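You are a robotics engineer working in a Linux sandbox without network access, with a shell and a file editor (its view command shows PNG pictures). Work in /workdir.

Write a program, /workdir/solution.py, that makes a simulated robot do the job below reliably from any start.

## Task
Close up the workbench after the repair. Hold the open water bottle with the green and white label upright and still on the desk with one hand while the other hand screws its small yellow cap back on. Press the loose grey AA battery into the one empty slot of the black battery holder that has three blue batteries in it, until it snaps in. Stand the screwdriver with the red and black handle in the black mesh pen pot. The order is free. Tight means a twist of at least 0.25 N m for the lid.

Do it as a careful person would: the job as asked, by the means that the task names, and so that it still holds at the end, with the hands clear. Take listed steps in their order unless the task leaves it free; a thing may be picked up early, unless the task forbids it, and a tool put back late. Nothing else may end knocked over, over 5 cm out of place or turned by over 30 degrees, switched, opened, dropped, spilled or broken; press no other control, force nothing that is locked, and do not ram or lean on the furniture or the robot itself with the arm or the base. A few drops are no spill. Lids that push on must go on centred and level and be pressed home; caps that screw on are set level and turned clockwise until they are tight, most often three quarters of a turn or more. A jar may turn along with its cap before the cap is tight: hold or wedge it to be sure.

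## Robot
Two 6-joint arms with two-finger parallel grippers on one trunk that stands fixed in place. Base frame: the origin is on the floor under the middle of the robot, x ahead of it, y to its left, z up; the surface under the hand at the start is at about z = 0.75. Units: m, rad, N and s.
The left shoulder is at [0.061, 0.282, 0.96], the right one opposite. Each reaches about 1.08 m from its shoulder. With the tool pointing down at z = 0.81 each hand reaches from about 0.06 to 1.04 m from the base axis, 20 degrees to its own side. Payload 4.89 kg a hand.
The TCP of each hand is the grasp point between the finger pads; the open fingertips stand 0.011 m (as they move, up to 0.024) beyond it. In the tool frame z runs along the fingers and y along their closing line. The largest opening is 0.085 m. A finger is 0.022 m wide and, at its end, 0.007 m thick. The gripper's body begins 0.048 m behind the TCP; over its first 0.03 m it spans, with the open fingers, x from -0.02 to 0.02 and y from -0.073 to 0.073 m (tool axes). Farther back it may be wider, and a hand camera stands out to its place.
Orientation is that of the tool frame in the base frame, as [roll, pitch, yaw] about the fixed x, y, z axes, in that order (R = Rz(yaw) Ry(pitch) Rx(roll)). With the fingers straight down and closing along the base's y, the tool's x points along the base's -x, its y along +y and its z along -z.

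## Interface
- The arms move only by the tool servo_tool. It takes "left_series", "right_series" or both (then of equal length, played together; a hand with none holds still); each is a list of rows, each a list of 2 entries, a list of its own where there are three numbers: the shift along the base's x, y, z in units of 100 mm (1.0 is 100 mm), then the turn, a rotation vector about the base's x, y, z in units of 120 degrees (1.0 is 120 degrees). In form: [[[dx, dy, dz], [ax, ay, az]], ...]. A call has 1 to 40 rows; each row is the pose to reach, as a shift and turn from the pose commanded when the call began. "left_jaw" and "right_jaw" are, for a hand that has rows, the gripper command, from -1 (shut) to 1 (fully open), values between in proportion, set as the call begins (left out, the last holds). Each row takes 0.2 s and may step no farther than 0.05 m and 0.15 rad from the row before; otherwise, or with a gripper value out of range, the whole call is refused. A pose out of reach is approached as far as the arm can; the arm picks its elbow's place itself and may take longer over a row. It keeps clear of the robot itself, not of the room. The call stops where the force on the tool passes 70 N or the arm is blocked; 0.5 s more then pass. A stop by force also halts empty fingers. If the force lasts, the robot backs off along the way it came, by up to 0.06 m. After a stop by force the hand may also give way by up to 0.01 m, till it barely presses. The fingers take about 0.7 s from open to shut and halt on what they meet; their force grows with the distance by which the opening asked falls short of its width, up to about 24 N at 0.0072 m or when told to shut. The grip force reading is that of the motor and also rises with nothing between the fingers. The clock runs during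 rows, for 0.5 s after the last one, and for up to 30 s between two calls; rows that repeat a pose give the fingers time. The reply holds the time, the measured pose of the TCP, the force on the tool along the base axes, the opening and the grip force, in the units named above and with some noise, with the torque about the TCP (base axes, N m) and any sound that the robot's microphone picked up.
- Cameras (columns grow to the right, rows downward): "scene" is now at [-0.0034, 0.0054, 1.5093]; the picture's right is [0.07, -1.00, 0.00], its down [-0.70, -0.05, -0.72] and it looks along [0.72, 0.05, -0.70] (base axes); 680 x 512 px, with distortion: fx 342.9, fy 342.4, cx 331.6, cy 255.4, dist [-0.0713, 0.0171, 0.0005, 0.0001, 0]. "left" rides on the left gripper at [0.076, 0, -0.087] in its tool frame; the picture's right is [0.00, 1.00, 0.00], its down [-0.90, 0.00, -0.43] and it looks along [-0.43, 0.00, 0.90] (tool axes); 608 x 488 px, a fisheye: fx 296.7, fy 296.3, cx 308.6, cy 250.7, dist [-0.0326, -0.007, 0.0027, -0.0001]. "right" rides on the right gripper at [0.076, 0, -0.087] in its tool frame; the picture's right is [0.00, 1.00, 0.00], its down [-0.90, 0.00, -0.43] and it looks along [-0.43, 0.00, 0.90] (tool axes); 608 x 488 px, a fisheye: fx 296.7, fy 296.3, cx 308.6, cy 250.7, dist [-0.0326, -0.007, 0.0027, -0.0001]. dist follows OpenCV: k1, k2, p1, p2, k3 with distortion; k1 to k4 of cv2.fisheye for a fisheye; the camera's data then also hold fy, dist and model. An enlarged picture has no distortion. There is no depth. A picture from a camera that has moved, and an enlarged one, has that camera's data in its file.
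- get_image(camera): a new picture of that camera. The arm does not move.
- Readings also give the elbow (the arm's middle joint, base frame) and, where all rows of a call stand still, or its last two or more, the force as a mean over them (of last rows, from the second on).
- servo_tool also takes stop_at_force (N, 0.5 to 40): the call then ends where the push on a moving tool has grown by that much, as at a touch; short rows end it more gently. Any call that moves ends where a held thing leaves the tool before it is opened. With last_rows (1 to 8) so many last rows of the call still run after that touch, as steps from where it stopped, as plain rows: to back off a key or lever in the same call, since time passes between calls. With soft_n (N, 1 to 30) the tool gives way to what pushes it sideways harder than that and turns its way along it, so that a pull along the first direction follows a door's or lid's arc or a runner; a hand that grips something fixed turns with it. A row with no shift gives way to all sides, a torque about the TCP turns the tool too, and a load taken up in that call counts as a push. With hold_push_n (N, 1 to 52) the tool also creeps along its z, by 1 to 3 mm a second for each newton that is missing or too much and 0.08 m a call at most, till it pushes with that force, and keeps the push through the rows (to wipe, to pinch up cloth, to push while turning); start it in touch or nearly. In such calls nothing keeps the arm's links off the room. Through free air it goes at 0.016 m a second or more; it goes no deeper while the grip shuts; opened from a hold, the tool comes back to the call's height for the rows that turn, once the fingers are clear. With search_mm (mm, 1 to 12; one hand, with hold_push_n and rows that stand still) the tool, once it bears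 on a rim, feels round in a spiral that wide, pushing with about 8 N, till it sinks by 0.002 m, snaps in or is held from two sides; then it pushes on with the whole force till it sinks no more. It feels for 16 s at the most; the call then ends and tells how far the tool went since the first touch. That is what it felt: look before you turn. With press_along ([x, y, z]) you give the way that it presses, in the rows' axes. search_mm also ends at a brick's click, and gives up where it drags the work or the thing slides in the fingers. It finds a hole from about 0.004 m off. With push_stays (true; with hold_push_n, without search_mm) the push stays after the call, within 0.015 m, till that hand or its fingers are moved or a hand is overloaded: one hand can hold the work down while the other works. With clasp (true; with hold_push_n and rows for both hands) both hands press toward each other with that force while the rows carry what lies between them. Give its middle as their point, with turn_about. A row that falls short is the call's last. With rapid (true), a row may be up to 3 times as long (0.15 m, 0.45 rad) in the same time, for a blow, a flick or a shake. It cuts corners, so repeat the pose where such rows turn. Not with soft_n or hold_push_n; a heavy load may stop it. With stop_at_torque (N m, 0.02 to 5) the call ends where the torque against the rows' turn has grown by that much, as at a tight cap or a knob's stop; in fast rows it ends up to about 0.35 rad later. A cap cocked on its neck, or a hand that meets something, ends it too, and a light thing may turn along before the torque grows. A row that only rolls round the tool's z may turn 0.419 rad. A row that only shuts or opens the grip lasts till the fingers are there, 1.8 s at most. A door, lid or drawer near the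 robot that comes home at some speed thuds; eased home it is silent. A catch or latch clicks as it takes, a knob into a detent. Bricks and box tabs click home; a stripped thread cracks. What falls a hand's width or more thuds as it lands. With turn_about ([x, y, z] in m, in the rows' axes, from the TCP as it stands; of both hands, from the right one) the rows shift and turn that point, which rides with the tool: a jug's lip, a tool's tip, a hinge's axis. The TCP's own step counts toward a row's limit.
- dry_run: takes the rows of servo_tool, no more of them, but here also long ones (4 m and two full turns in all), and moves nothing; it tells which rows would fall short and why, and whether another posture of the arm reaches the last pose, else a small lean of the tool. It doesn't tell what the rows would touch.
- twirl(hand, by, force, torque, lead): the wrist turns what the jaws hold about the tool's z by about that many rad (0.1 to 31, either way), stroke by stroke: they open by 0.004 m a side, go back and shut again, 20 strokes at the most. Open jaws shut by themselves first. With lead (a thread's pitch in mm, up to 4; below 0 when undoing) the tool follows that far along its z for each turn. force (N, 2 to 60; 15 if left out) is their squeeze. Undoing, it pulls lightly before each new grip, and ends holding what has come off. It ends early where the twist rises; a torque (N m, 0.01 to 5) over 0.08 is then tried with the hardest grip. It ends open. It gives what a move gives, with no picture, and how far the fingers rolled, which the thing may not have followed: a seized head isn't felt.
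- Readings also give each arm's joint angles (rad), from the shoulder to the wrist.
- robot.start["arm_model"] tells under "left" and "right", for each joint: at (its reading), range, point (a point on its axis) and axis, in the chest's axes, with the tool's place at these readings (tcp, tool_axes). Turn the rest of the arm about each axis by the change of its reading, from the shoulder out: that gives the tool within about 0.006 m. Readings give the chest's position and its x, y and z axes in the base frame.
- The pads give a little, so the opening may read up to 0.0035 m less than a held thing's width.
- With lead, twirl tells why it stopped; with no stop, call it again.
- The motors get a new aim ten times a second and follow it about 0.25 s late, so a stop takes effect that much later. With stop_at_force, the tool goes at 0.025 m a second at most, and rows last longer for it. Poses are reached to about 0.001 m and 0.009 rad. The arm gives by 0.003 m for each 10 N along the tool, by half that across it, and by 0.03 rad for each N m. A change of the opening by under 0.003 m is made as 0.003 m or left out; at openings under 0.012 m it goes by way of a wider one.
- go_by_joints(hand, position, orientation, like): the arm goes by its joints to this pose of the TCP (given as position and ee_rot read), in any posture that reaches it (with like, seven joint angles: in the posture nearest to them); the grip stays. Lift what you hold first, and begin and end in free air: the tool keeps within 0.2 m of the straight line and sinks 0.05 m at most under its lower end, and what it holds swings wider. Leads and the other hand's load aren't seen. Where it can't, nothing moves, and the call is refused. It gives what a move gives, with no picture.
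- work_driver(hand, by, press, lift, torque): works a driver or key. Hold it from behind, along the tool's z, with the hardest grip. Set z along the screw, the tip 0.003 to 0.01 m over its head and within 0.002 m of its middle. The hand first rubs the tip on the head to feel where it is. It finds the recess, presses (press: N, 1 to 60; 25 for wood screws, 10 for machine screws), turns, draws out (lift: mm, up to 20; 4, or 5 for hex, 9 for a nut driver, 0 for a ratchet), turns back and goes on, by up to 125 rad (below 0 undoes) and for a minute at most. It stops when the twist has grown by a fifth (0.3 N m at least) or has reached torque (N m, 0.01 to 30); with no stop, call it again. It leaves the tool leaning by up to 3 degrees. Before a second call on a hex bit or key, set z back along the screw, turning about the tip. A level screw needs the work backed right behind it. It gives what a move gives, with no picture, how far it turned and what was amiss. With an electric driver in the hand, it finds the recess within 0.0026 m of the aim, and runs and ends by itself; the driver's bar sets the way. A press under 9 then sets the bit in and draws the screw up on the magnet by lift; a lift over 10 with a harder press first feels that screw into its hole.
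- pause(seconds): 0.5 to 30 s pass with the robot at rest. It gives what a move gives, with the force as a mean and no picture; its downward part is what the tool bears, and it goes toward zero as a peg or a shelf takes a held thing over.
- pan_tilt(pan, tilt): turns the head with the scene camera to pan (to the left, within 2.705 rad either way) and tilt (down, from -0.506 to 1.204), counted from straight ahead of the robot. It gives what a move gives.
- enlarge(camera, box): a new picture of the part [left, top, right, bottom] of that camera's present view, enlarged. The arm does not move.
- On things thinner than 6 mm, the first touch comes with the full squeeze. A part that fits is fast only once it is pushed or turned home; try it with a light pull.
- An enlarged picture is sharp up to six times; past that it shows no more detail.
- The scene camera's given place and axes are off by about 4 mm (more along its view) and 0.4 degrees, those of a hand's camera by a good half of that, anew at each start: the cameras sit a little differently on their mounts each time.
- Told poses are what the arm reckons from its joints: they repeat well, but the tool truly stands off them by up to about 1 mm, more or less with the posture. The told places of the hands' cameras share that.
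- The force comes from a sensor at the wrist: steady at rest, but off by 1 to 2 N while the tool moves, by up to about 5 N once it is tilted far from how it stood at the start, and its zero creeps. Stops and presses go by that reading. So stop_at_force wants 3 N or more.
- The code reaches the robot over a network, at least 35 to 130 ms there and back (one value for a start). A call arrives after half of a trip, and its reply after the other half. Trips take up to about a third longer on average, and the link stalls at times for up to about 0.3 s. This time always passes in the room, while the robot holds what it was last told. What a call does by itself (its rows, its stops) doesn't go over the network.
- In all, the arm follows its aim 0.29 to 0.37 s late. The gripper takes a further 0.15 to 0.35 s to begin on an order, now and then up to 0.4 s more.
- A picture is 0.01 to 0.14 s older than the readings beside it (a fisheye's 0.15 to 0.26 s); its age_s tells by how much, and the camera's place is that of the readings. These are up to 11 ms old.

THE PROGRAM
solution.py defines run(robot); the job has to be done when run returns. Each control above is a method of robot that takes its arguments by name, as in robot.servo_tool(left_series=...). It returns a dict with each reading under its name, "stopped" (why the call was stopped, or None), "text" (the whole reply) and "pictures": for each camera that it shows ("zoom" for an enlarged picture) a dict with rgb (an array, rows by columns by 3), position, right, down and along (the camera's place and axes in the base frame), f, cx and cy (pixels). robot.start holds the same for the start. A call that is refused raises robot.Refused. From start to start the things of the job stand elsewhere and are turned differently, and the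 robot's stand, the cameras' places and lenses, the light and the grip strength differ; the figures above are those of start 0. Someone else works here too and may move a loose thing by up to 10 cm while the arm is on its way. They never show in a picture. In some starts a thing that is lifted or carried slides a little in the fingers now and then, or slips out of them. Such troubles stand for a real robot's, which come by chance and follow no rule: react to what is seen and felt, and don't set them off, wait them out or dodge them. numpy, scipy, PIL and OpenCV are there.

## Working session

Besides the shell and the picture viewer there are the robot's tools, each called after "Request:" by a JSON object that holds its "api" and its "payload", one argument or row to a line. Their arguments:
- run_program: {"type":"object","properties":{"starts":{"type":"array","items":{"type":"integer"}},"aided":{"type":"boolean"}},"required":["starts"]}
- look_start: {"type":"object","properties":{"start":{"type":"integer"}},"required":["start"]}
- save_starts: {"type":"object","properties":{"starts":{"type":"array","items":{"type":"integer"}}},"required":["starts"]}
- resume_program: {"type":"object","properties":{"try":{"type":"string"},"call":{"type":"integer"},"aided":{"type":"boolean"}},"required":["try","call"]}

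Start 0 reads:
time_s: 0.0
left_position: [0.6348, 0.2894, 1.1328]
left_ee_rot: [-3.14, 0.0, -3.142]
left_force: [0.0, 0.0, 0.0]
left_torque: [0.0, 0.0, 0.0]
left_opening: 0.0851
left_grip_force: 0.1
left_joint angles: [-0.007, 0.194, 0.0, 1.382, 1.576, 1.569, -0.007]
left_elbow: [0.1419, 0.4141, 1.3769]
right_position: [0.5386, -0.1556, 1.118]
right_ee_rot: [-3.141, 0.0, 3.142]
right_force: [0.0, 0.0, 0.0]
right_torque: [0.0, 0.0, 0.0]
right_opening: 0.0851
right_grip_force: 0.1
right_joint angles: [0.257, 0.091, 0.0, 1.539, 1.63, 1.571, 0.257]
right_elbow: [0.0959, -0.4031, 1.383]
chest position: [-0.0001, 0.0001, 0.9602]
chest axes: [[1.0, 0.0, 0.0], [0.0, 1.0, 0.0], [0.0, 0.0, 1.0]]
head pan, tilt: [0.065, 0.771]
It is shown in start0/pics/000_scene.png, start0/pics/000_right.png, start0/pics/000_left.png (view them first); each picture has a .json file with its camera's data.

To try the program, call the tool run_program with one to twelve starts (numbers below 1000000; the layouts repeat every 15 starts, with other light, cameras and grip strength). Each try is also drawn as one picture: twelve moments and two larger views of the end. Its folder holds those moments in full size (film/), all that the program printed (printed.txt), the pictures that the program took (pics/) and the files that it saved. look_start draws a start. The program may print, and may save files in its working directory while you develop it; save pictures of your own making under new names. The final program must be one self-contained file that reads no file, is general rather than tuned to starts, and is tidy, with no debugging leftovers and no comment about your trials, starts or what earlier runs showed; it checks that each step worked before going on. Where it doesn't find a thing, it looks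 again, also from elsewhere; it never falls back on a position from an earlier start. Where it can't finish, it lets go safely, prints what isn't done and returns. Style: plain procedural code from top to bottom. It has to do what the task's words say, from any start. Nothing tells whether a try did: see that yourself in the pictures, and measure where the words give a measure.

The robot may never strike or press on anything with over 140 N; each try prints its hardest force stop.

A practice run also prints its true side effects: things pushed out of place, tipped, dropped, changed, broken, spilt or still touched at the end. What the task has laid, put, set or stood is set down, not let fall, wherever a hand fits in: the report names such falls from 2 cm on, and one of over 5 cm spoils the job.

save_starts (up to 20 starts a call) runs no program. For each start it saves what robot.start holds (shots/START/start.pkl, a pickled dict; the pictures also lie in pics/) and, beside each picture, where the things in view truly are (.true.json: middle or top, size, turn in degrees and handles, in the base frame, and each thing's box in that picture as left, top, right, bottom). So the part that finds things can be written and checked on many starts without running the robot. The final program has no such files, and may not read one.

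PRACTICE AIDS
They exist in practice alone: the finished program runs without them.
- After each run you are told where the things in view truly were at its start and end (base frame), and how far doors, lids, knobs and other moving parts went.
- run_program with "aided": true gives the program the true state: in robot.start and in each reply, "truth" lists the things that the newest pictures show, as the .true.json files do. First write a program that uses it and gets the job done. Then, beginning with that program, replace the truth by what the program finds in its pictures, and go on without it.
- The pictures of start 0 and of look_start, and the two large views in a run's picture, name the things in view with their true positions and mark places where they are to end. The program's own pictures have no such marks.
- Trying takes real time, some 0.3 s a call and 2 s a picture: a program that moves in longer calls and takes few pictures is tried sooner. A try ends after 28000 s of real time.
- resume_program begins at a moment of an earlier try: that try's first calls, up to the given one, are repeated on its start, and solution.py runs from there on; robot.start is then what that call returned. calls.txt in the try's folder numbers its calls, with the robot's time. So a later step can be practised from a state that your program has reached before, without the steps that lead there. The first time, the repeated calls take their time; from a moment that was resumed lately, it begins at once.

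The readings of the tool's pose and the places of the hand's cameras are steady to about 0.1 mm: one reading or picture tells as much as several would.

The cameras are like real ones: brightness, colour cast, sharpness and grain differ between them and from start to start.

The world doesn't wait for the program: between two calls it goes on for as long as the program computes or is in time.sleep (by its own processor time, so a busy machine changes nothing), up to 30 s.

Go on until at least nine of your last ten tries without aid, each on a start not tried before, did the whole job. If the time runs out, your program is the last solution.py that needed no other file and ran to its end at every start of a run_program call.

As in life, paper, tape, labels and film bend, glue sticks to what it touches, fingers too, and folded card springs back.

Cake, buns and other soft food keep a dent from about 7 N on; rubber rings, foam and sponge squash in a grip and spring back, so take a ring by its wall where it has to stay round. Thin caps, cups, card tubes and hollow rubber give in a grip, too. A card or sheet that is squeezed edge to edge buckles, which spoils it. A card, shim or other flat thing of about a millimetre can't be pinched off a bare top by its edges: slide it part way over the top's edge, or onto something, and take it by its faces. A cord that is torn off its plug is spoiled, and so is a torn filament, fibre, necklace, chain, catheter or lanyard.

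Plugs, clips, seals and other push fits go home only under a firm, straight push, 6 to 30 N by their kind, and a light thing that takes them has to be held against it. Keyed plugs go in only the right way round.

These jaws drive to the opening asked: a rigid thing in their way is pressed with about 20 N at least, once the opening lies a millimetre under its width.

```bash
cd /workdir; ls -laR . | head -50; cat start0/pics/*.json; nproc; free -g; python3 -c "import cv2, scipy, numpy, sys; print(cv2.__version__, scipy.__version__, numpy.__version__, sys.version)"
```

```text
.:
total 16
drwxr-xr-x  4 agent agent 4096 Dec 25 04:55 .
drwxr-xr-x 22 root  root  4096 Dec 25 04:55 ..
drwxr-xr-x  2 agent agent 4096 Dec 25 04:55 pics
drwxr-xr-x  3 agent agent 4096 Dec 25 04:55 start0

./pics:
total 8
drwxr-xr-x 2 agent agent 4096 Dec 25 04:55 .
drwxr-xr-x 4 agent agent 4096 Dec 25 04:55 ..

./start0:
total 12
drwxr-xr-x 3 agent agent 4096 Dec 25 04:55 .
drwxr-xr-x 4 agent agent 4096 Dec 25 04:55 ..
drwxr-xr-x 2 agent agent 4096 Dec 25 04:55 pics

./start0/pics:
total 1552
drwxr-xr-x 2 agent agent   4096 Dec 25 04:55 .
drwxr-xr-x 3 agent agent   4096 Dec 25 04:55 ..
-rw-r--r-- 1 agent agent    270 Jan  1  1970 000_left.json
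-rw-r--r-- 1 agent agent 510746 Jan  1  1970 000_left.png
-rw-r--r-- 1 agent agent    273 Jan  1  1970 000_right.json
-rw-r--r-- 1 agent agent 484527 Jan  1  1970 000_right.png
-rw-r--r-- 1 agent agent    276 Jan  1  1970 000_scene.json
-rw-r--r-- 1 agent agent 569233 Jan  1  1970 000_scene.png
{"position": [0.558, 0.2891, 1.2198], "right": [0.0003, 1.0, -0.0008], "down": [0.9022, -0.0, 0.4311], "along": [0.4311, -0.0008, -0.9022], "f": 296.7, "cx": 308.6, "cy": 250.7, "fy": 296.3, "dist": [-0.0326, -0.007, 0.0027, -0.0001], "model": "fisheye", "age_s": 0.189}{"position": [0.4626, -0.1561, 1.2046], "right": [0.0001, 1.0, 0.0007], "down": [0.9022, -0.0005, 0.4313], "along": [0.4313, 0.0006, -0.9022], "f": 296.7, "cx": 308.6, "cy": 250.7, "fy": 296.3, "dist": [-0.0326, -0.007, 0.0027, -0.0001], "model": "fisheye", "age_s": 0.204}{"position": [-0.0034, 0.0054, 1.5093], "right": [0.065, -0.9979, 0.0], "down": [-0.6959, -0.0453, -0.7167], "along": [0.7152, 0.0466, -0.6974], "f": 342.9, "cx": 331.6, "cy": 255.4, "fy": 342.4, "dist": [-0.0713, 0.0171, 0.0005, 0.0001, 0], "model": "radial", "age_s": 0.042}2
               total        used        free      shared  buff/cache   available
Mem:               3           0           3           0           0           3
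Swap:              0           0           0
4.12.0 1.16.1 2.3.5 3.13.15 (main, Aug  5 2026, 12:25:43) [GCC 15.3.0]
```

View /workdir/start0/pics/000_scene.png

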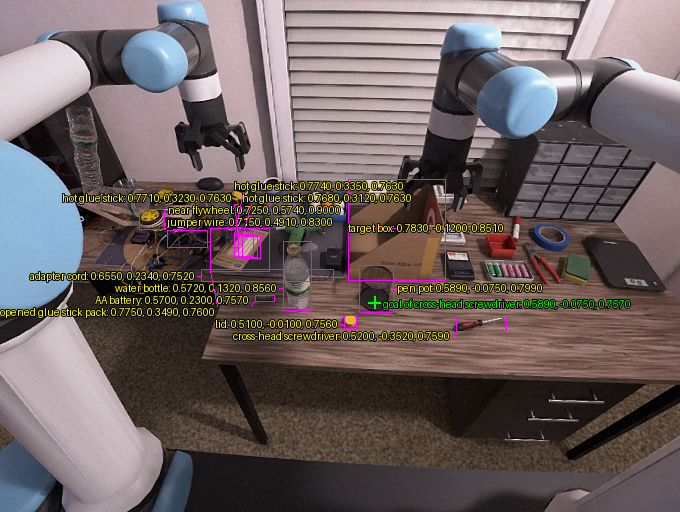

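View /workdir/start0/pics/000_right.png

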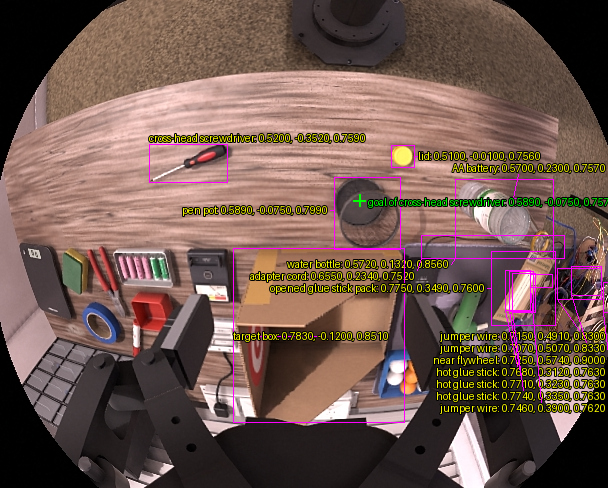

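View /workdir/start0/pics/000_left.png

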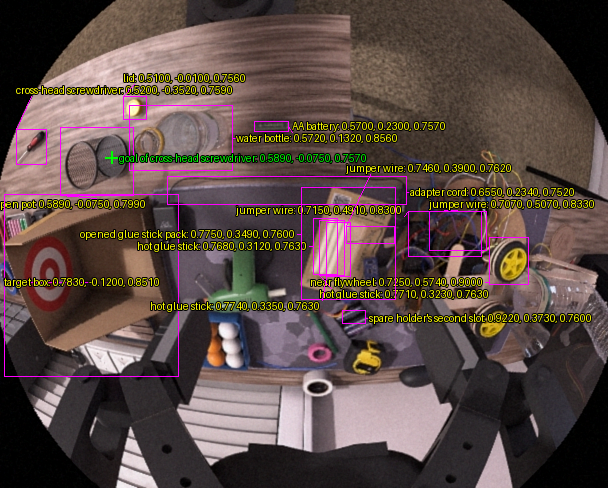

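Request:
{"api": "save_starts", "payload": {
  "starts": [0,1,2,3,4,5,6,7,8,9,10,11,12,13,14]
}}

```text
shots/0: start.pkl, pics/000_scene.true.json, pics/000_right.true.json, pics/000_left.true.json
shots/1: start.pkl, pics/000_scene.true.json, pics/000_right.true.json, pics/000_left.true.json
shots/2: start.pkl, pics/000_scene.true.json, pics/000_right.true.json, pics/000_left.true.json
shots/3: start.pkl, pics/000_scene.true.json, pics/000_right.true.json, pics/000_left.true.json
shots/4: start.pkl, pics/000_scene.true.json, pics/000_right.true.json, pics/000_left.true.json
shots/5: start.pkl, pics/000_scene.true.json, pics/000_right.true.json, pics/000_left.true.json
shots/6: start.pkl, pics/000_scene.true.json, pics/000_right.true.json, pics/000_left.true.json
shots/7: start.pkl, pics/000_scene.true.json, pics/000_right.true.json, pics/000_left.true.json
shots/8: start.pkl, pics/000_scene.true.json, pics/000_right.true.json, pics/000_left.true.json
shots/9: start.pkl, pics/000_scene.true.json, pics/000_right.true.json, pics/000_left.true.json
shots/10: start.pkl, pics/000_scene.true.json, pics/000_right.true.json, pics/000_left.true.json
shots/11: start.pkl, pics/000_scene.true.json, pics/000_right.true.json, pics/000_left.true.json
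shots/12: start.pkl, pics/000_scene.true.json, pics/000_right.true.json, pics/000_left.true.json
shots/13: start.pkl, pics/000_scene.true.json, pics/000_right.true.json, pics/000_left.true.json
shots/14: start.pkl, pics/000_scene.true.json, pics/000_right.true.json, pics/000_left.true.json
```

```bash
cd /workdir; ls shots/0 shots/0/pics; cat shots/0/pics/000_scene.true.json; echo; python3 -c "
import pickle
d=pickle.load(open('shots/0/start.pkl','rb'))
for k,v in d.items():
    if k=='pictures':
        for c,p in v.items(): print(c,{a:(b if a!='rgb' else b.shape) for a,b in p.items()})
    else: print(k, v)
"
```

```text
shots/0:
pics
start.pkl

shots/0/pics:
000_left.json
000_left.png
000_left.true.json
000_right.json
000_right.png
000_right.true.json
000_scene.json
000_scene.png
000_scene.true.json
{"time_s": 0.0, "things": [{"name": "water bottle", "centre": [0.572, 0.132, 0.856], "size": [0.064, 0.064, 0.213], "yaw": -77.0, "tilt": 0, "foot_top_z": [0.75, 0.963], "box": [283, 241, 311, 310]}, {"name": "spare holder's second slot", "centre": [0.922, 0.373, 0.76], "size": [0.055, 0.013, 0.012], "yaw": 122.0, "tilt": 0, "foot_top_z": [0.754, 0.766]}, {"name": "cross-head screwdriver", "centre": [0.52, -0.352, 0.759], "size": [0.144, 0.022, 0.019], "yaw": 107.0, "tilt": 0, "foot_top_z": [0.75, 0.769], "box": [456, 317, 506, 331]}, {"name": "pen pot", "centre": [0.589, -0.075, 0.799], "size": [0.08, 0.08, 0.098], "yaw": -18.0, "tilt": 0, "foot_top_z": [0.75, 0.848], "box": [359, 265, 393, 312]}, {"name": "jumper wire", "centre": [0.715, 0.491, 0.83], "corners": [[0.776, 0.456, 0.78], [0.735, 0.55, 0.856], [0.677, 0.509, 0.852], [0.725, 0.461, 0.809]], "top_z": 0.861, "box": [167, 230, 207, 247]}, {"name": "jumper wire", "centre": [0.707, 0.507, 0.833], "corners": [[0.73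, 0.561, 0.853], [0.73, 0.561, 0.853], [0.681, 0.491, 0.831], [0.721, 0.483, 0.788]], "top_z": 0.854}, {"name": "near flywheel", "centre": [0.725, 0.574, 0.9], "moves": "turns", "axis": [0.0, 0.0, 1.0], "pivot": [0.725, 0.574, 0.9], "now": -0.0, "shut_open": [0.0, 360.0], "box": [139, 209, 164, 229]}, {"name": "adapter cord", "centre": [0.655, 0.234, 0.752], "corners": [[0.687, 0.045, 0.761], [0.658, 0.44, 0.758], [0.658, 0.44, 0.758], [0.661, 0.053, 0.756]], "top_z": 0.761, "box": [201, 269, 333, 281]}, {"name": "AA battery", "centre": [0.57, 0.23, 0.757], "size": [0.05, 0.015, 0.014], "yaw": -90.0, "tilt": 0, "foot_top_z": [0.75, 0.764], "box": [255, 295, 274, 301]}, {"name": "lid", "centre": [0.51, -0.01, 0.756], "size": [0.032, 0.032, 0.013], "yaw": -90.0, "tilt": 0, "foot_top_z": [0.75, 0.763], "box": [344, 315, 356, 328]}, {"name": "target box", "centre": [0.783, -0.12, 0.851], "size": [0.24, 0.22, 0.203], "yaw": -90.0, "tilt": 0, "foot_top_z": [0.75, 0.953], "box": [348, 179, 445, 280]}, {"name": "hot glue stick", "centre": [0.768, 0.312, 0.763], "size": [0.1, 0.011, 0.011], "yaw": -16.0, "tilt": 15, "foot_top_z": [0.757, 0.77], "box": [242, 236, 260, 258]}, {"name": "hot glue stick", "centre": [0.771, 0.323, 0.763], "size": [0.1, 0.011, 0.011], "yaw": -16.0, "tilt": 15, "foot_top_z": [0.757, 0.77], "box": [238, 235, 257, 257]}, {"name": "hot glue stick", "centre": [0.774, 0.335, 0.763], "size": [0.1, 0.011, 0.011], "yaw": -16.0, "tilt": 15, "foot_top_z": [0.757, 0.77], "box": [234, 234, 253, 256]}, {"name": "jumper wire", "centre": [0.746, 0.39, 0.762], "corners": [[0.758, 0.349, 0.765], [0.735, 0.43, 0.757], [0.735, 0.43, 0.757], [0.758, 0.349, 0.765]], "top_z": 0.769}, {"name": "opened glue stick pack", "centre": [0.775, 0.349, 0.76], "size": [0.11, 0.19, 0.014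], "yaw": -106.0, "tilt": 0, "foot_top_z": [0.753, 0.767], "box": [210, 228, 269, 271]}]}
stopped None
text time_s: 0.0
left_position: [0.6348, 0.2894, 1.1328]
left_ee_rot: [-3.14, 0.0, -3.142]
left_force: [0.0, 0.0, 0.0]
left_torque: [0.0, 0.0, 0.0]
left_opening: 0.0851
left_grip_force: 0.1
left_joint angles: [-0.007, 0.194, 0.0, 1.382, 1.576, 1.569, -0.007]
left_elbow: [0.1419, 0.4141, 1.3769]
right_position: [0.5386, -0.1556, 1.118]
right_ee_rot: [-3.141, 0.0, 3.142]
right_force: [0.0, 0.0, 0.0]
right_torque: [0.0, 0.0, 0.0]
right_opening: 0.0851
right_grip_force: 0.1
right_joint angles: [0.257, 0.091, 0.0, 1.539, 1.63, 1.571, 0.257]
right_elbow: [0.0959, -0.4031, 1.383]
chest position: [-0.0001, 0.0001, 0.9602]
chest axes: [[1.0, 0.0, 0.0], [0.0, 1.0, 0.0], [0.0, 0.0, 1.0]]
head pan, tilt: [0.065, 0.771]
time_s 0.0
left_position [0.6348, 0.2894, 1.1328]
left_ee_rot [-3.14, 0.0, -3.142]
left_force [0.0, 0.0, 0.0]
left_torque [0.0, 0.0, 0.0]
left_opening 0.0851
left_grip_force 0.1
left_joint angles [-0.007, 0.194, 0.0, 1.382, 1.576, 1.569, -0.007]
left_elbow [0.1419, 0.4141, 1.3769]
right_position [0.5386, -0.1556, 1.118]
right_ee_rot [-3.141, 0.0, 3.142]
right_force [0.0, 0.0, 0.0]
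right_torque [0.0, 0.0, 0.0]
right_opening 0.0851
right_grip_force 0.1
right_joint angles [0.257, 0.091, 0.0, 1.539, 1.63, 1.571, 0.257]
right_elbow [0.0959, -0.4031, 1.383]
chest position [-0.0001, 0.0001, 0.9602]
chest axes [[1.0, 0.0, 0.0], [0.0, 1.0, 0.0], [0.0, 0.0, 1.0]]
head pan, tilt [0.065, 0.771]
scene {'position': array([-0.0034,  0.0054,  1.5093]), 'right': array([ 0.065 , -0.9979,  0.    ]), 'down': array([-0.6959, -0.0453, -0.7167]), 'along': array([ 0.7152,  0.0466, -0.6974]), 'f': 342.9, 'cx': 331.6, 'cy': 255.4, 'fy': 342.4, 'dist': array([-0.0713,  0.0171,  0.0005,  0.0001,  0.    ]), 'model': 'radial', 'age_s': 0.042, 'rgb': (512, 680, 3)}
right {'position': array([ 0.4626, -0.1561,  1.2046]), 'right': array([1.e-04, 1.e+00, 7.e-04]), 'down': array([ 9.022e-01, -5.000e-04,  4.313e-01]), 'along': array([ 4.313e-01,  6.000e-04, -9.022e-01]), 'f': 296.7, 'cx': 308.6, 'cy': 250.7, 'fy': 296.3, 'dist': array([-0.0326, -0.007 ,  0.0027, -0.0001]), 'model': 'fisheye', 'age_s': 0.204, 'rgb': (488, 608, 3)}
left {'position': array([0.558 , 0.2891, 1.2198]), 'right': array([ 3.e-04,  1.e+00, -8.e-04]), 'down': array([ 0.9022, -0.    ,  0.4311]), 'along': array([ 4.311e-01, -8.000e-04, -9.022e-01]), 'f': 296.7, 'cx': 308.6, 'cy': 250.7, 'fy': 296.3, 'dist': array([-0.0326, -0.007 ,  0.0027, -0.0001]), 'model': 'fisheye', 'age_s': 0.189, 'rgb': (488, 608, 3)}
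arm_model {'left': {'at': [-0.00628, 0.19356, 0.0, 1.383, 1.5769, 1.56957, -0.00663], 'range': [[-2.96706, 2.96706], [-1.65806, 1.95477], [0.0, 0.0], [0.03491, 2.86234], [-1.15192, 4.76475], [-2.96706, 2.96706], [-3.05433, 3.05433]], 'point': [[0.06, 0.42, 0.0], [0.0609, 0.282, 0.0], [0.0609, 0.282, 0.0], [0.1418, 0.4135, 0.4171], [0.5338, 0.4159, 0.4148], [0.5346, 0.2889, 0.4148], [0.6346, 0.2894, 0.3149]], 'axis': [[0.0, 0.0, -1.0], [-0.0062, 1.0, 0.0], [0.0, 0.0, 0.0], [-0.0062, 1.0, 0.0], [0.0062, -1.0, 0.0], [1.0, 0.0062, 0.0004], [-0.0004, 0.0012, 1.0]], 'slides': [False, False, False, False, False, False, False], 'tcp': [0.6347, 0.2893, 0.1728], 'tool_axes': [[-1.0, 0.0004, -0.0004], [0.0004, 1.0, -0.0012], [0.0004, -0.0012, -1.0]]}, 'right': {'at': [0.25709, 0.09128, 0.0, 1.53868, 1.62996, 1.5708, 0.25744], 'range': [[-2.96706, 2.96706], [-1.65806, 1.95477], [0.0, 0.0], [0.03491, 2.86234], [-1.15192, 4.76475], [-2.96706, 2.96706], [-3.05433, 3.05433]], 'point': [[0.06, -0.42, 0.0], [0.0249, -0.2865, 0.0], [0.0249, -0.2865, 0.0], [0.0957, -0.4034, 0.4232], [0.4742, -0.3039, 0.4001], [0.4419, -0.1811, 0.4001], [0.5386, -0.1556, 0.3001]], 'axis': [[0.0, 0.0, 1.0], [-0.2542, 0.9671, 0.0], [0.0, 0.0, 0.0], [-0.2542, 0.9671, 0.0], [0.2542, -0.9671, 0.0], [-0.9671, -0.2542, 0.0], [0.0, 0.0, -1.0]], 'slides': [False, False, False, False, False, False, False], 'tcp': [0.5386, -0.1556, 0.158], 'tool_axes': [[-1.0, 0.0003, 0.0], [0.0003, 1.0, 0.0], [0.0, 0.0, -1.0]]}}
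```

View /workdir/shots/0/pics/000_scene.png

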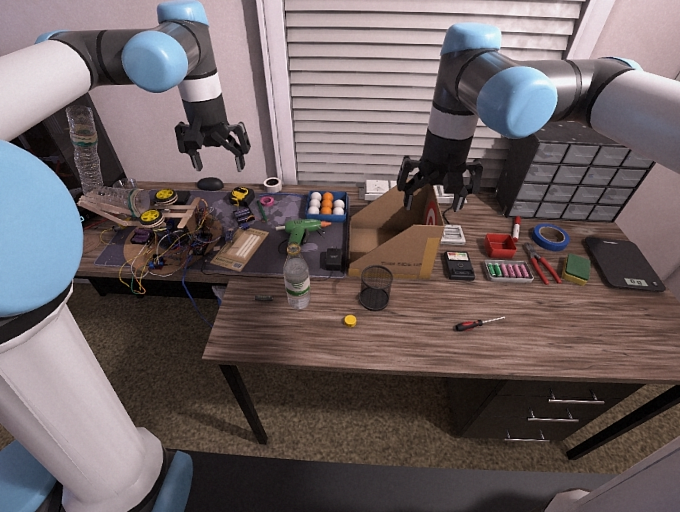

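```bash
cd /workdir; python3 -c "
import json,pickle
for s in range(15):
    d=pickle.load(open(f'shots/{s}/start.pkl','rb'))
    print('START',s,d['left_position'],d['right_position'],d['left_ee_rot'],d['right_ee_rot'],d['head pan, tilt'],d['chest position'], d['pictures']['scene']['position'])
    seen={}
    for c in ['scene','left','right']:
        for t in json.load(open(f'shots/{s}/pics/000_{c}.true.json'))['things']:
            seen.setdefault(t['name'],t)
    for n,t in seen.items():
        if n in ('jumper wire','hot glue stick'): continue
        print('   ',n,t['centre'],t.get('size'),t.get('yaw'),t.get('tilt'),t.get('foot_top_z'))
"
python3 -c "
from PIL import Image
ims=[Image.open(f'/workdir/shots/{s}/pics/000_scene.png') for s in range(15)]
for k in range(0,15,6):
    W=Image.new('RGB',(680*3,512*2))
    for i,im in enumerate(ims[k:k+6]): W.paste(im,(680*(i%3),512*(i//3)))
    W.save(f'/tmp/m{k}.png')
"
```

```text
START 0 [0.6348, 0.2894, 1.1328] [0.5386, -0.1556, 1.118] [-3.14, 0.0, -3.142] [-3.141, 0.0, 3.142] [0.065, 0.771] [-0.0001, 0.0001, 0.9602] [-0.0034  0.0054  1.5093]
    water bottle [0.572, 0.132, 0.856] [0.064, 0.064, 0.213] -77.0 0 [0.75, 0.963]
    spare holder's second slot [0.922, 0.373, 0.76] [0.055, 0.013, 0.012] 122.0 0 [0.754, 0.766]
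    cross-head screwdriver [0.52, -0.352, 0.759] [0.144, 0.022, 0.019] 107.0 0 [0.75, 0.769]
    pen pot [0.589, -0.075, 0.799] [0.08, 0.08, 0.098] -18.0 0 [0.75, 0.848]
    near flywheel [0.725, 0.574, 0.9] None None None None
    adapter cord [0.655, 0.234, 0.752] None None None None
    AA battery [0.57, 0.23, 0.757] [0.05, 0.015, 0.014] -90.0 0 [0.75, 0.764]
    lid [0.51, -0.01, 0.756] [0.032, 0.032, 0.013] -90.0 0 [0.75, 0.763]
    target box [0.783, -0.12, 0.851] [0.24, 0.22, 0.203] -90.0 0 [0.75, 0.953]
    opened glue stick pack [0.775, 0.349, 0.76] [0.11, 0.19, 0.014] -106.0 0 [0.753, 0.767]
START 1 [0.46, 0.1176, 1.1941] [0.5006, -0.2522, 1.1895] [-3.142, 0.002, -3.14] [-3.142, 0.0, 3.141] [-0.012, 1.023] [0.0001, -0.0, 0.9599] [-1.7100e-02 -9.0000e-04  1.4902e+00]
    water bottle [0.483, -0.114, 0.856] [0.064, 0.064, 0.213] -25.0 0 [0.75, 0.963]
    cross-head screwdriver [0.39, -0.416, 0.759] [0.144, 0.022, 0.019] 85.0 0 [0.75, 0.769]
    pen pot [0.493, -0.257, 0.799] [0.08, 0.08, 0.098] 94.0 0 [0.75, 0.848]
    target box [0.683, -0.22, 0.851] [0.24, 0.22, 0.203] -90.0 0 [0.75, 0.953]
    AA battery [0.47, 0.13, 0.757] [0.05, 0.015, 0.014] -90.0 0 [0.75, 0.764]
START 2 [0.5341, 0.1703, 1.1784] [0.5674, -0.1991, 1.127] [3.141, 0.0, 3.142] [3.141, 0.002, 3.141] [-0.223, 0.866] [-0.0001, -0.0001, 0.96] [-0.0098 -0.0174  1.5017]
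    water bottle [0.578, -0.053, 0.856] [0.064, 0.064, 0.213] -10.0 0 [0.75, 0.963]
    cross-head screwdriver [0.487, -0.337, 0.759] [0.144, 0.022, 0.019] -113.0 0 [0.75, 0.769]
    pen pot [0.608, -0.229, 0.799] [0.08, 0.08, 0.098] 9.0 0 [0.75, 0.848]
    target box [0.783, -0.12, 0.851] [0.24, 0.22, 0.203] -90.0 0 [0.75, 0.953]
    test button [0.716, -0.335, 0.771] None None None None
    lid [0.51, -0.01, 0.756] [0.032, 0.032, 0.013] -90.0 0 [0.75, 0.763]
    battery tester [0.725, -0.335, 0.767] [0.075, 0.105, 0.034] -90.0 0 [0.75, 0.784]
    AA battery [0.57, 0.23, 0.757] [0.05, 0.015, 0.014] -90.0 0 [0.75, 0.764]
    adapter cord [0.655, 0.234, 0.752] None None None None
START 3 [0.4539, 0.1366, 1.1848] [0.5383, -0.2886, 1.1851] [-3.141, 0.0, -3.141] [-3.142, 0.0, 3.141] [0.065, 1.11] [0.0001, -0.0001, 0.9602] [-0.0232  0.0041  1.4844]
    water bottle [0.456, -0.107, 0.856] [0.064, 0.064, 0.213] -147.0 0 [0.75, 0.963]
    cross-head screwdriver [0.304, -0.224, 0.759] [0.144, 0.022, 0.019] -113.0 0 [0.75, 0.769]
    pen pot [0.456, -0.355, 0.799] [0.08, 0.08, 0.098] 117.0 0 [0.75, 0.848]
    target box [0.633, -0.12, 0.851] [0.24, 0.22, 0.203] -90.0 0 [0.75, 0.953]
    test button [0.566, -0.335, 0.771] None None None None
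    battery tester [0.575, -0.335, 0.767] [0.075, 0.105, 0.034] -90.0 0 [0.75, 0.784]
    AA battery [0.42, 0.23, 0.757] [0.05, 0.015, 0.014] -90.0 0 [0.75, 0.764]
    9 volt adapter [0.572, 0.045, 0.776] [0.045, 0.07, 0.046] -90.0 0 [0.753, 0.799]
    adapter cord [0.505, 0.234, 0.752] None None None None
    rechargeable AA battery [0.56, -0.43, 0.761] [0.05, 0.015, 0.014] 0.0 0 [0.754, 0.768]
START 4 [0.5925, 0.2885, 1.1524] [0.5564, -0.2644, 1.1886] [-3.141, 0.0, 3.141] [-3.142, 0.0, 3.141] [-0.175, 1.005] [-0.0001, -0.0001, 0.96] [-0.017  -0.0121  1.4914]
    water bottle [0.3, 0.112, 0.856] [0.064, 0.064, 0.213] 91.0 0 [0.75, 0.963]
    spare holder's second slot [0.772, 0.322, 0.76] [0.055, 0.013, 0.012] 122.0 0 [0.754, 0.766]
    cross-head screwdriver [0.289, -0.295, 0.759] [0.144, 0.022, 0.019] 99.0 0 [0.75, 0.769]
    pen pot [0.396, -0.411, 0.799] [0.08, 0.08, 0.098] 100.0 0 [0.75, 0.848]
    near flywheel [0.576, 0.524, 0.9] None None None None
    far flywheel [0.681, 0.524, 0.902] None None None None
    target box [0.633, -0.17, 0.851] [0.24, 0.22, 0.203] -90.0 0 [0.75, 0.953]
    launcher turret [0.628, 0.633, 0.974] None None None None
    sensor lead [0.632, 0.414, 0.78] None None None None
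START 5 [0.542, 0.1438, 1.1] [0.5025, -0.249, 1.185] [3.141, 0.0, 3.142] [-3.14, 0.002, 3.14] [-0.37, 0.888] [0.0, 0.0002, 0.9601] [-0.0143 -0.0279  1.5   ]
    water bottle [0.443, 0.039, 0.856] [0.064, 0.064, 0.213] 134.0 0 [0.75, 0.963]
    cross-head screwdriver [0.268, -0.232, 0.759] [0.144, 0.022, 0.019] 82.0 0 [0.75, 0.769]
    pen pot [0.344, -0.528, 0.799] [0.08, 0.08, 0.098] 32.0 0 [0.75, 0.848]
    adapter cord [0.505, 0.184, 0.752] None None None None
    glue gun [0.675, 0.095, 0.771] [0.185, 0.143, 0.035] -78.0 0 [0.753, 0.788]
    9 volt adapter [0.572, -0.005, 0.776] [0.045, 0.07, 0.046] -90.0 0 [0.753, 0.799]
    AA battery [0.42, 0.18, 0.757] [0.05, 0.015, 0.014] -90.0 0 [0.75, 0.764]
    opened glue stick pack [0.625, 0.299, 0.76] [0.11, 0.19, 0.014] -106.0 0 [0.753, 0.767]
    target box [0.633, -0.17, 0.851] [0.24, 0.22, 0.203] -90.0 0 [0.75, 0.953]
START 6 [0.5593, 0.2607, 1.1629] [0.5784, -0.2543, 1.147] [-3.141, 0.0, 3.141] [3.142, 0.002, 3.14] [-0.225, 1.068] [0.0001, -0.0001, 0.9597] [-0.0219 -0.0147  1.487 ]
    water bottle [0.353, 0.085, 0.856] [0.064, 0.064, 0.213] 97.0 0 [0.75, 0.963]
    spare holder's second slot [0.772, 0.322, 0.76] [0.055, 0.013, 0.012] 122.0 0 [0.754, 0.766]
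    cross-head screwdriver [0.421, -0.171, 0.759] [0.144, 0.022, 0.019] -171.0 0 [0.75, 0.769]
    pen pot [0.375, -0.273, 0.799] [0.08, 0.08, 0.098] 139.0 0 [0.75, 0.848]
    target box [0.633, -0.17, 0.851] [0.24, 0.22, 0.203] -90.0 0 [0.75, 0.953]
    near flywheel [0.576, 0.524, 0.9] None None None None
    far flywheel [0.681, 0.524, 0.902] None None None None
    test button [0.566, -0.385, 0.771] None None None None
    battery tester [0.575, -0.385, 0.767] [0.075, 0.105, 0.034] -90.0 0 [0.75, 0.784]
    opened glue stick pack [0.625, 0.299, 0.76] [0.11, 0.19, 0.014] -106.0 0 [0.753, 0.767]
START 7 [0.5045, 0.2439, 1.1005] [0.5261, -0.1941, 1.1874] [-3.142, 0.0, 3.14] [-3.141, 0.0, -3.142] [-0.129, 0.998] [0.0002, -0.0001, 0.9601] [-0.0162 -0.0091  1.4919]
    water bottle [0.297, 0.179, 0.856] [0.064, 0.064, 0.213] 107.0 0 [0.75, 0.963]
    spare holder's second slot [0.722, 0.322, 0.76] [0.055, 0.013, 0.012] 122.0 0 [0.754, 0.766]
    cross-head screwdriver [0.28, -0.195, 0.759] [0.144, 0.022, 0.019] 0.0 0 [0.75, 0.769]
    pen pot [0.369, -0.453, 0.799] [0.08, 0.08, 0.098] 145.0 0 [0.75, 0.848]
    near flywheel [0.526, 0.524, 0.9] None None None None
    opened glue stick pack [0.575, 0.299, 0.76] [0.11, 0.19, 0.014] -106.0 0 [0.753, 0.767]
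    adapter cord [0.455, 0.184, 0.752] None None None None
    far flywheel [0.631, 0.524, 0.902] None None None None
    ultrasonic sensor [0.624, 0.355, 0.762] [0.079, 0.041, 0.016] -170.0 1 [0.753, 0.77]
START 8 [0.5859, 0.1481, 1.0991] [0.5061, -0.3335, 1.1016] [3.141, 0.0, -3.141] [-3.141, 0.002, 3.14] [-0.283, 1.012] [-0.0001, -0.0, 0.9599] [-0.0193 -0.0194  1.4908]
    water bottle [0.476, -0.056, 0.856] [0.064, 0.064, 0.213] 179.0 0 [0.75, 0.963]
    spare holder's second slot [0.772, 0.323, 0.76] [0.055, 0.013, 0.012] 122.0 0 [0.754, 0.766]
    cross-head screwdriver [0.277, -0.225, 0.759] [0.144, 0.022, 0.019] 120.0 0 [0.75, 0.769]
    pen pot [0.285, -0.492, 0.799] [0.08, 0.08, 0.098] -74.0 0 [0.75, 0.848]
    test button [0.566, -0.385, 0.771] None None None None
    target box [0.633, -0.17, 0.851] [0.24, 0.22, 0.203] -90.0 0 [0.75, 0.953]
    glue gun [0.675, 0.095, 0.771] [0.185, 0.143, 0.035] -78.0 0 [0.753, 0.788]
    battery tester [0.575, -0.385, 0.767] [0.075, 0.105, 0.034] -90.0 0 [0.75, 0.784]
    adapter cord [0.505, 0.184, 0.752] None None None None
    9 volt adapter [0.572, -0.005, 0.776] [0.045, 0.07, 0.046] -90.0 0 [0.753, 0.799]
    opened glue stick pack [0.625, 0.299, 0.76] [0.11, 0.19, 0.014] -106.0 0 [0.753, 0.767]
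    rechargeable AA battery [0.56, -0.48, 0.761] [0.05, 0.015, 0.014] 0.0 0 [0.754, 0.768]
    AA battery [0.42, 0.18, 0.757] [0.05, 0.015, 0.014] -90.0 0 [0.75, 0.764]
START 9 [0.5019, 0.2493, 1.1537] [0.533, -0.1737, 1.1304] [3.142, 0.0, 3.141] [3.141, 0.002, 3.142] [-0.257, 1.031] [-0.0, -0.0002, 0.9599] [-0.02   -0.0174  1.4896]
    water bottle [0.268, 0.252, 0.856] [0.064, 0.064, 0.213] -155.0 0 [0.75, 0.963]
    spare holder's second slot [0.722, 0.323, 0.76] [0.055, 0.013, 0.012] 122.0 0 [0.754, 0.766]
    cross-head screwdriver [0.289, -0.17, 0.759] [0.144, 0.022, 0.019] 48.0 0 [0.75, 0.769]
    pen pot [0.34, -0.497, 0.799] [0.08, 0.08, 0.098] 169.0 0 [0.75, 0.848]
    target box [0.583, -0.17, 0.851] [0.24, 0.22, 0.203] -90.0 0 [0.75, 0.953]
    near flywheel [0.525, 0.524, 0.9] None None None None
    far flywheel [0.63, 0.525, 0.902] None None None None
    9 volt adapter [0.522, -0.005, 0.776] [0.045, 0.07, 0.046] -90.0 0 [0.753, 0.799]
    opened glue stick pack [0.575, 0.299, 0.76] [0.11, 0.19, 0.014] -106.0 0 [0.753, 0.767]
    adapter cord [0.455, 0.184, 0.752] None None None None
START 10 [0.506, 0.2411, 1.1499] [0.6313, -0.3244, 1.1082] [-3.141, 0.0, 3.141] [-3.14, 0.0, 3.142] [-0.014, 0.866] [0.0001, 0.0, 0.9601] [-7.9000e-03 -1.1000e-03  1.5017e+00]
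    water bottle [0.456, 0.016, 0.856] [0.064, 0.064, 0.213] -28.0 0 [0.75, 0.963]
    spare holder's second slot [0.822, 0.322, 0.76] [0.055, 0.013, 0.012] 122.0 0 [0.754, 0.766]
    cross-head screwdriver [0.497, -0.344, 0.759] [0.144, 0.022, 0.019] -119.0 0 [0.75, 0.769]
    pen pot [0.504, -0.142, 0.799] [0.08, 0.08, 0.098] 4.0 0 [0.75, 0.848]
    target box [0.683, -0.17, 0.851] [0.24, 0.22, 0.203] -90.0 0 [0.75, 0.953]
    test button [0.616, -0.385, 0.771] None None None None
    battery tester [0.625, -0.385, 0.767] [0.075, 0.105, 0.034] -90.0 0 [0.75, 0.784]
    battery charger [0.77, -0.385, 0.766] [0.085, 0.085, 0.032] -90.0 0 [0.75, 0.782]
    rechargeable AA battery [0.61, -0.48, 0.761] [0.05, 0.015, 0.014] 0.0 0 [0.754, 0.768]
    near flywheel [0.626, 0.524, 0.9] None None None None
    AA battery [0.61, -0.52, 0.761] [0.05, 0.015, 0.014] 0.0 0 [0.754, 0.768]
    adapter cord [0.555, 0.184, 0.752] None None None None
START 11 [0.5348, 0.1666, 1.165] [0.5372, -0.2698, 1.109] [-3.141, -0.002, -3.142] [3.142, 0.0, 3.141] [0.101, 0.855] [0.0, -0.0002, 0.9599] [-0.0077  0.0079  1.5026]
    water bottle [0.441, -0.094, 0.856] [0.064, 0.064, 0.213] 85.0 0 [0.75, 0.963]
    cross-head screwdriver [0.433, -0.322, 0.759] [0.144, 0.022, 0.019] -45.0 0 [0.75, 0.769]
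    pen pot [0.59, -0.309, 0.799] [0.08, 0.08, 0.098] -33.0 0 [0.75, 0.848]
    test button [0.716, -0.335, 0.771] None None None None
    battery tester [0.725, -0.335, 0.767] [0.075, 0.105, 0.034] -90.0 0 [0.75, 0.784]
    target box [0.783, -0.12, 0.851] [0.24, 0.22, 0.203] -90.0 0 [0.75, 0.953]
    AA battery [0.57, 0.23, 0.757] [0.05, 0.015, 0.014] -90.0 0 [0.75, 0.764]
    rechargeable AA battery [0.71, -0.43, 0.761] [0.05, 0.015, 0.014] 0.0 0 [0.754, 0.768]
    adapter cord [0.655, 0.234, 0.752] None None None None
    lid [0.51, -0.01, 0.756] [0.032, 0.032, 0.013] -90.0 0 [0.75, 0.763]
    battery tray [0.71, -0.48, 0.76] [0.13, 0.075, 0.02] -90.0 0 [0.75, 0.77]
START 12 [0.452, 0.1443, 1.1936] [0.5607, -0.2117, 1.1127] [3.142, 0.0, -3.141] [-3.141, 0.003, -3.14] [-0.12, 0.698] [0.0, 0.0002, 0.9601] [-7.0000e-04 -1.0300e-02  1.5154e+00]
    water bottle [0.615, -0.047, 0.856] [0.064, 0.064, 0.213] -159.0 0 [0.75, 0.963]
    cross-head screwdriver [0.425, -0.315, 0.759] [0.144, 0.022, 0.019] -76.0 0 [0.75, 0.769]
    pen pot [0.612, -0.175, 0.799] [0.08, 0.08, 0.098] -97.0 0 [0.75, 0.848]
    target box [0.783, -0.12, 0.851] [0.24, 0.22, 0.203] -90.0 0 [0.75, 0.953]
    test button [0.716, -0.335, 0.771] None None None None
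    battery tester [0.725, -0.335, 0.767] [0.075, 0.105, 0.034] -90.0 0 [0.75, 0.784]
    lid [0.51, -0.01, 0.756] [0.032, 0.032, 0.013] -90.0 0 [0.75, 0.763]
    rechargeable AA battery [0.71, -0.43, 0.761] [0.05, 0.015, 0.014] 0.0 0 [0.754, 0.768]
START 13 [0.6012, 0.2304, 1.107] [0.4883, -0.2762, 1.1942] [-3.141, 0.0, -3.141] [-3.14, -0.002, 3.14] [-0.162, 1.168] [-0.0002, 0.0002, 0.9599] [-0.0279 -0.0095  1.4809]
    water bottle [0.395, 0.084, 0.856] [0.064, 0.064, 0.213] -179.0 0 [0.75, 0.963]
    spare holder's second slot [0.722, 0.322, 0.76] [0.055, 0.013, 0.012] 122.0 0 [0.754, 0.766]
    cross-head screwdriver [0.232, -0.238, 0.759] [0.144, 0.022, 0.019] 61.0 0 [0.75, 0.769]
    pen pot [0.317, -0.442, 0.799] [0.08, 0.08, 0.098] -137.0 0 [0.75, 0.848]
    servo lead [0.7, 0.271, 0.768] None None None None
    opened glue stick pack [0.575, 0.299, 0.76] [0.11, 0.19, 0.014] -106.0 0 [0.753, 0.767]
    far flywheel [0.631, 0.524, 0.902] None None None None
    glue gun [0.625, 0.095, 0.771] [0.185, 0.143, 0.035] -78.0 0 [0.753, 0.788]
    wired servo with a white horn [0.667, 0.31, 0.76] [0.032, 0.031, 0.012] 43.0 0 [0.754, 0.766]
    ultrasonic sensor [0.624, 0.355, 0.762] [0.079, 0.041, 0.016] -170.0 1 [0.753, 0.77]
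    near flywheel [0.526, 0.524, 0.9] None None None None
START 14 [0.5201, 0.2085, 1.1209] [0.5337, -0.1713, 1.1695] [3.141, 0.0, 3.14] [-3.141, 0.0, 3.141] [-0.152, 0.689] [-0.0, 0.0, 0.96] [-7.0000e-04 -1.3000e-02  1.5162e+00]
    water bottle [0.596, 0.082, 0.856] [0.064, 0.064, 0.213] -32.0 0 [0.75, 0.963]
    cross-head screwdriver [0.445, -0.341, 0.759] [0.144, 0.022, 0.019] 67.0 0 [0.75, 0.769]
    pen pot [0.595, -0.306, 0.799] [0.08, 0.08, 0.098] -52.0 0 [0.75, 0.848]
    AA battery [0.57, 0.23, 0.757] [0.05, 0.015, 0.014] -90.0 0 [0.75, 0.764]
    adapter cord [0.655, 0.234, 0.752] None None None None
    lid [0.51, -0.01, 0.756] [0.032, 0.032, 0.013] -90.0 0 [0.75, 0.763]
    target box [0.783, -0.12, 0.851] [0.24, 0.22, 0.203] -90.0 0 [0.75, 0.953]
    9 volt adapter [0.722, 0.045, 0.776] [0.045, 0.07, 0.046] -90.0 0 [0.753, 0.799]
```

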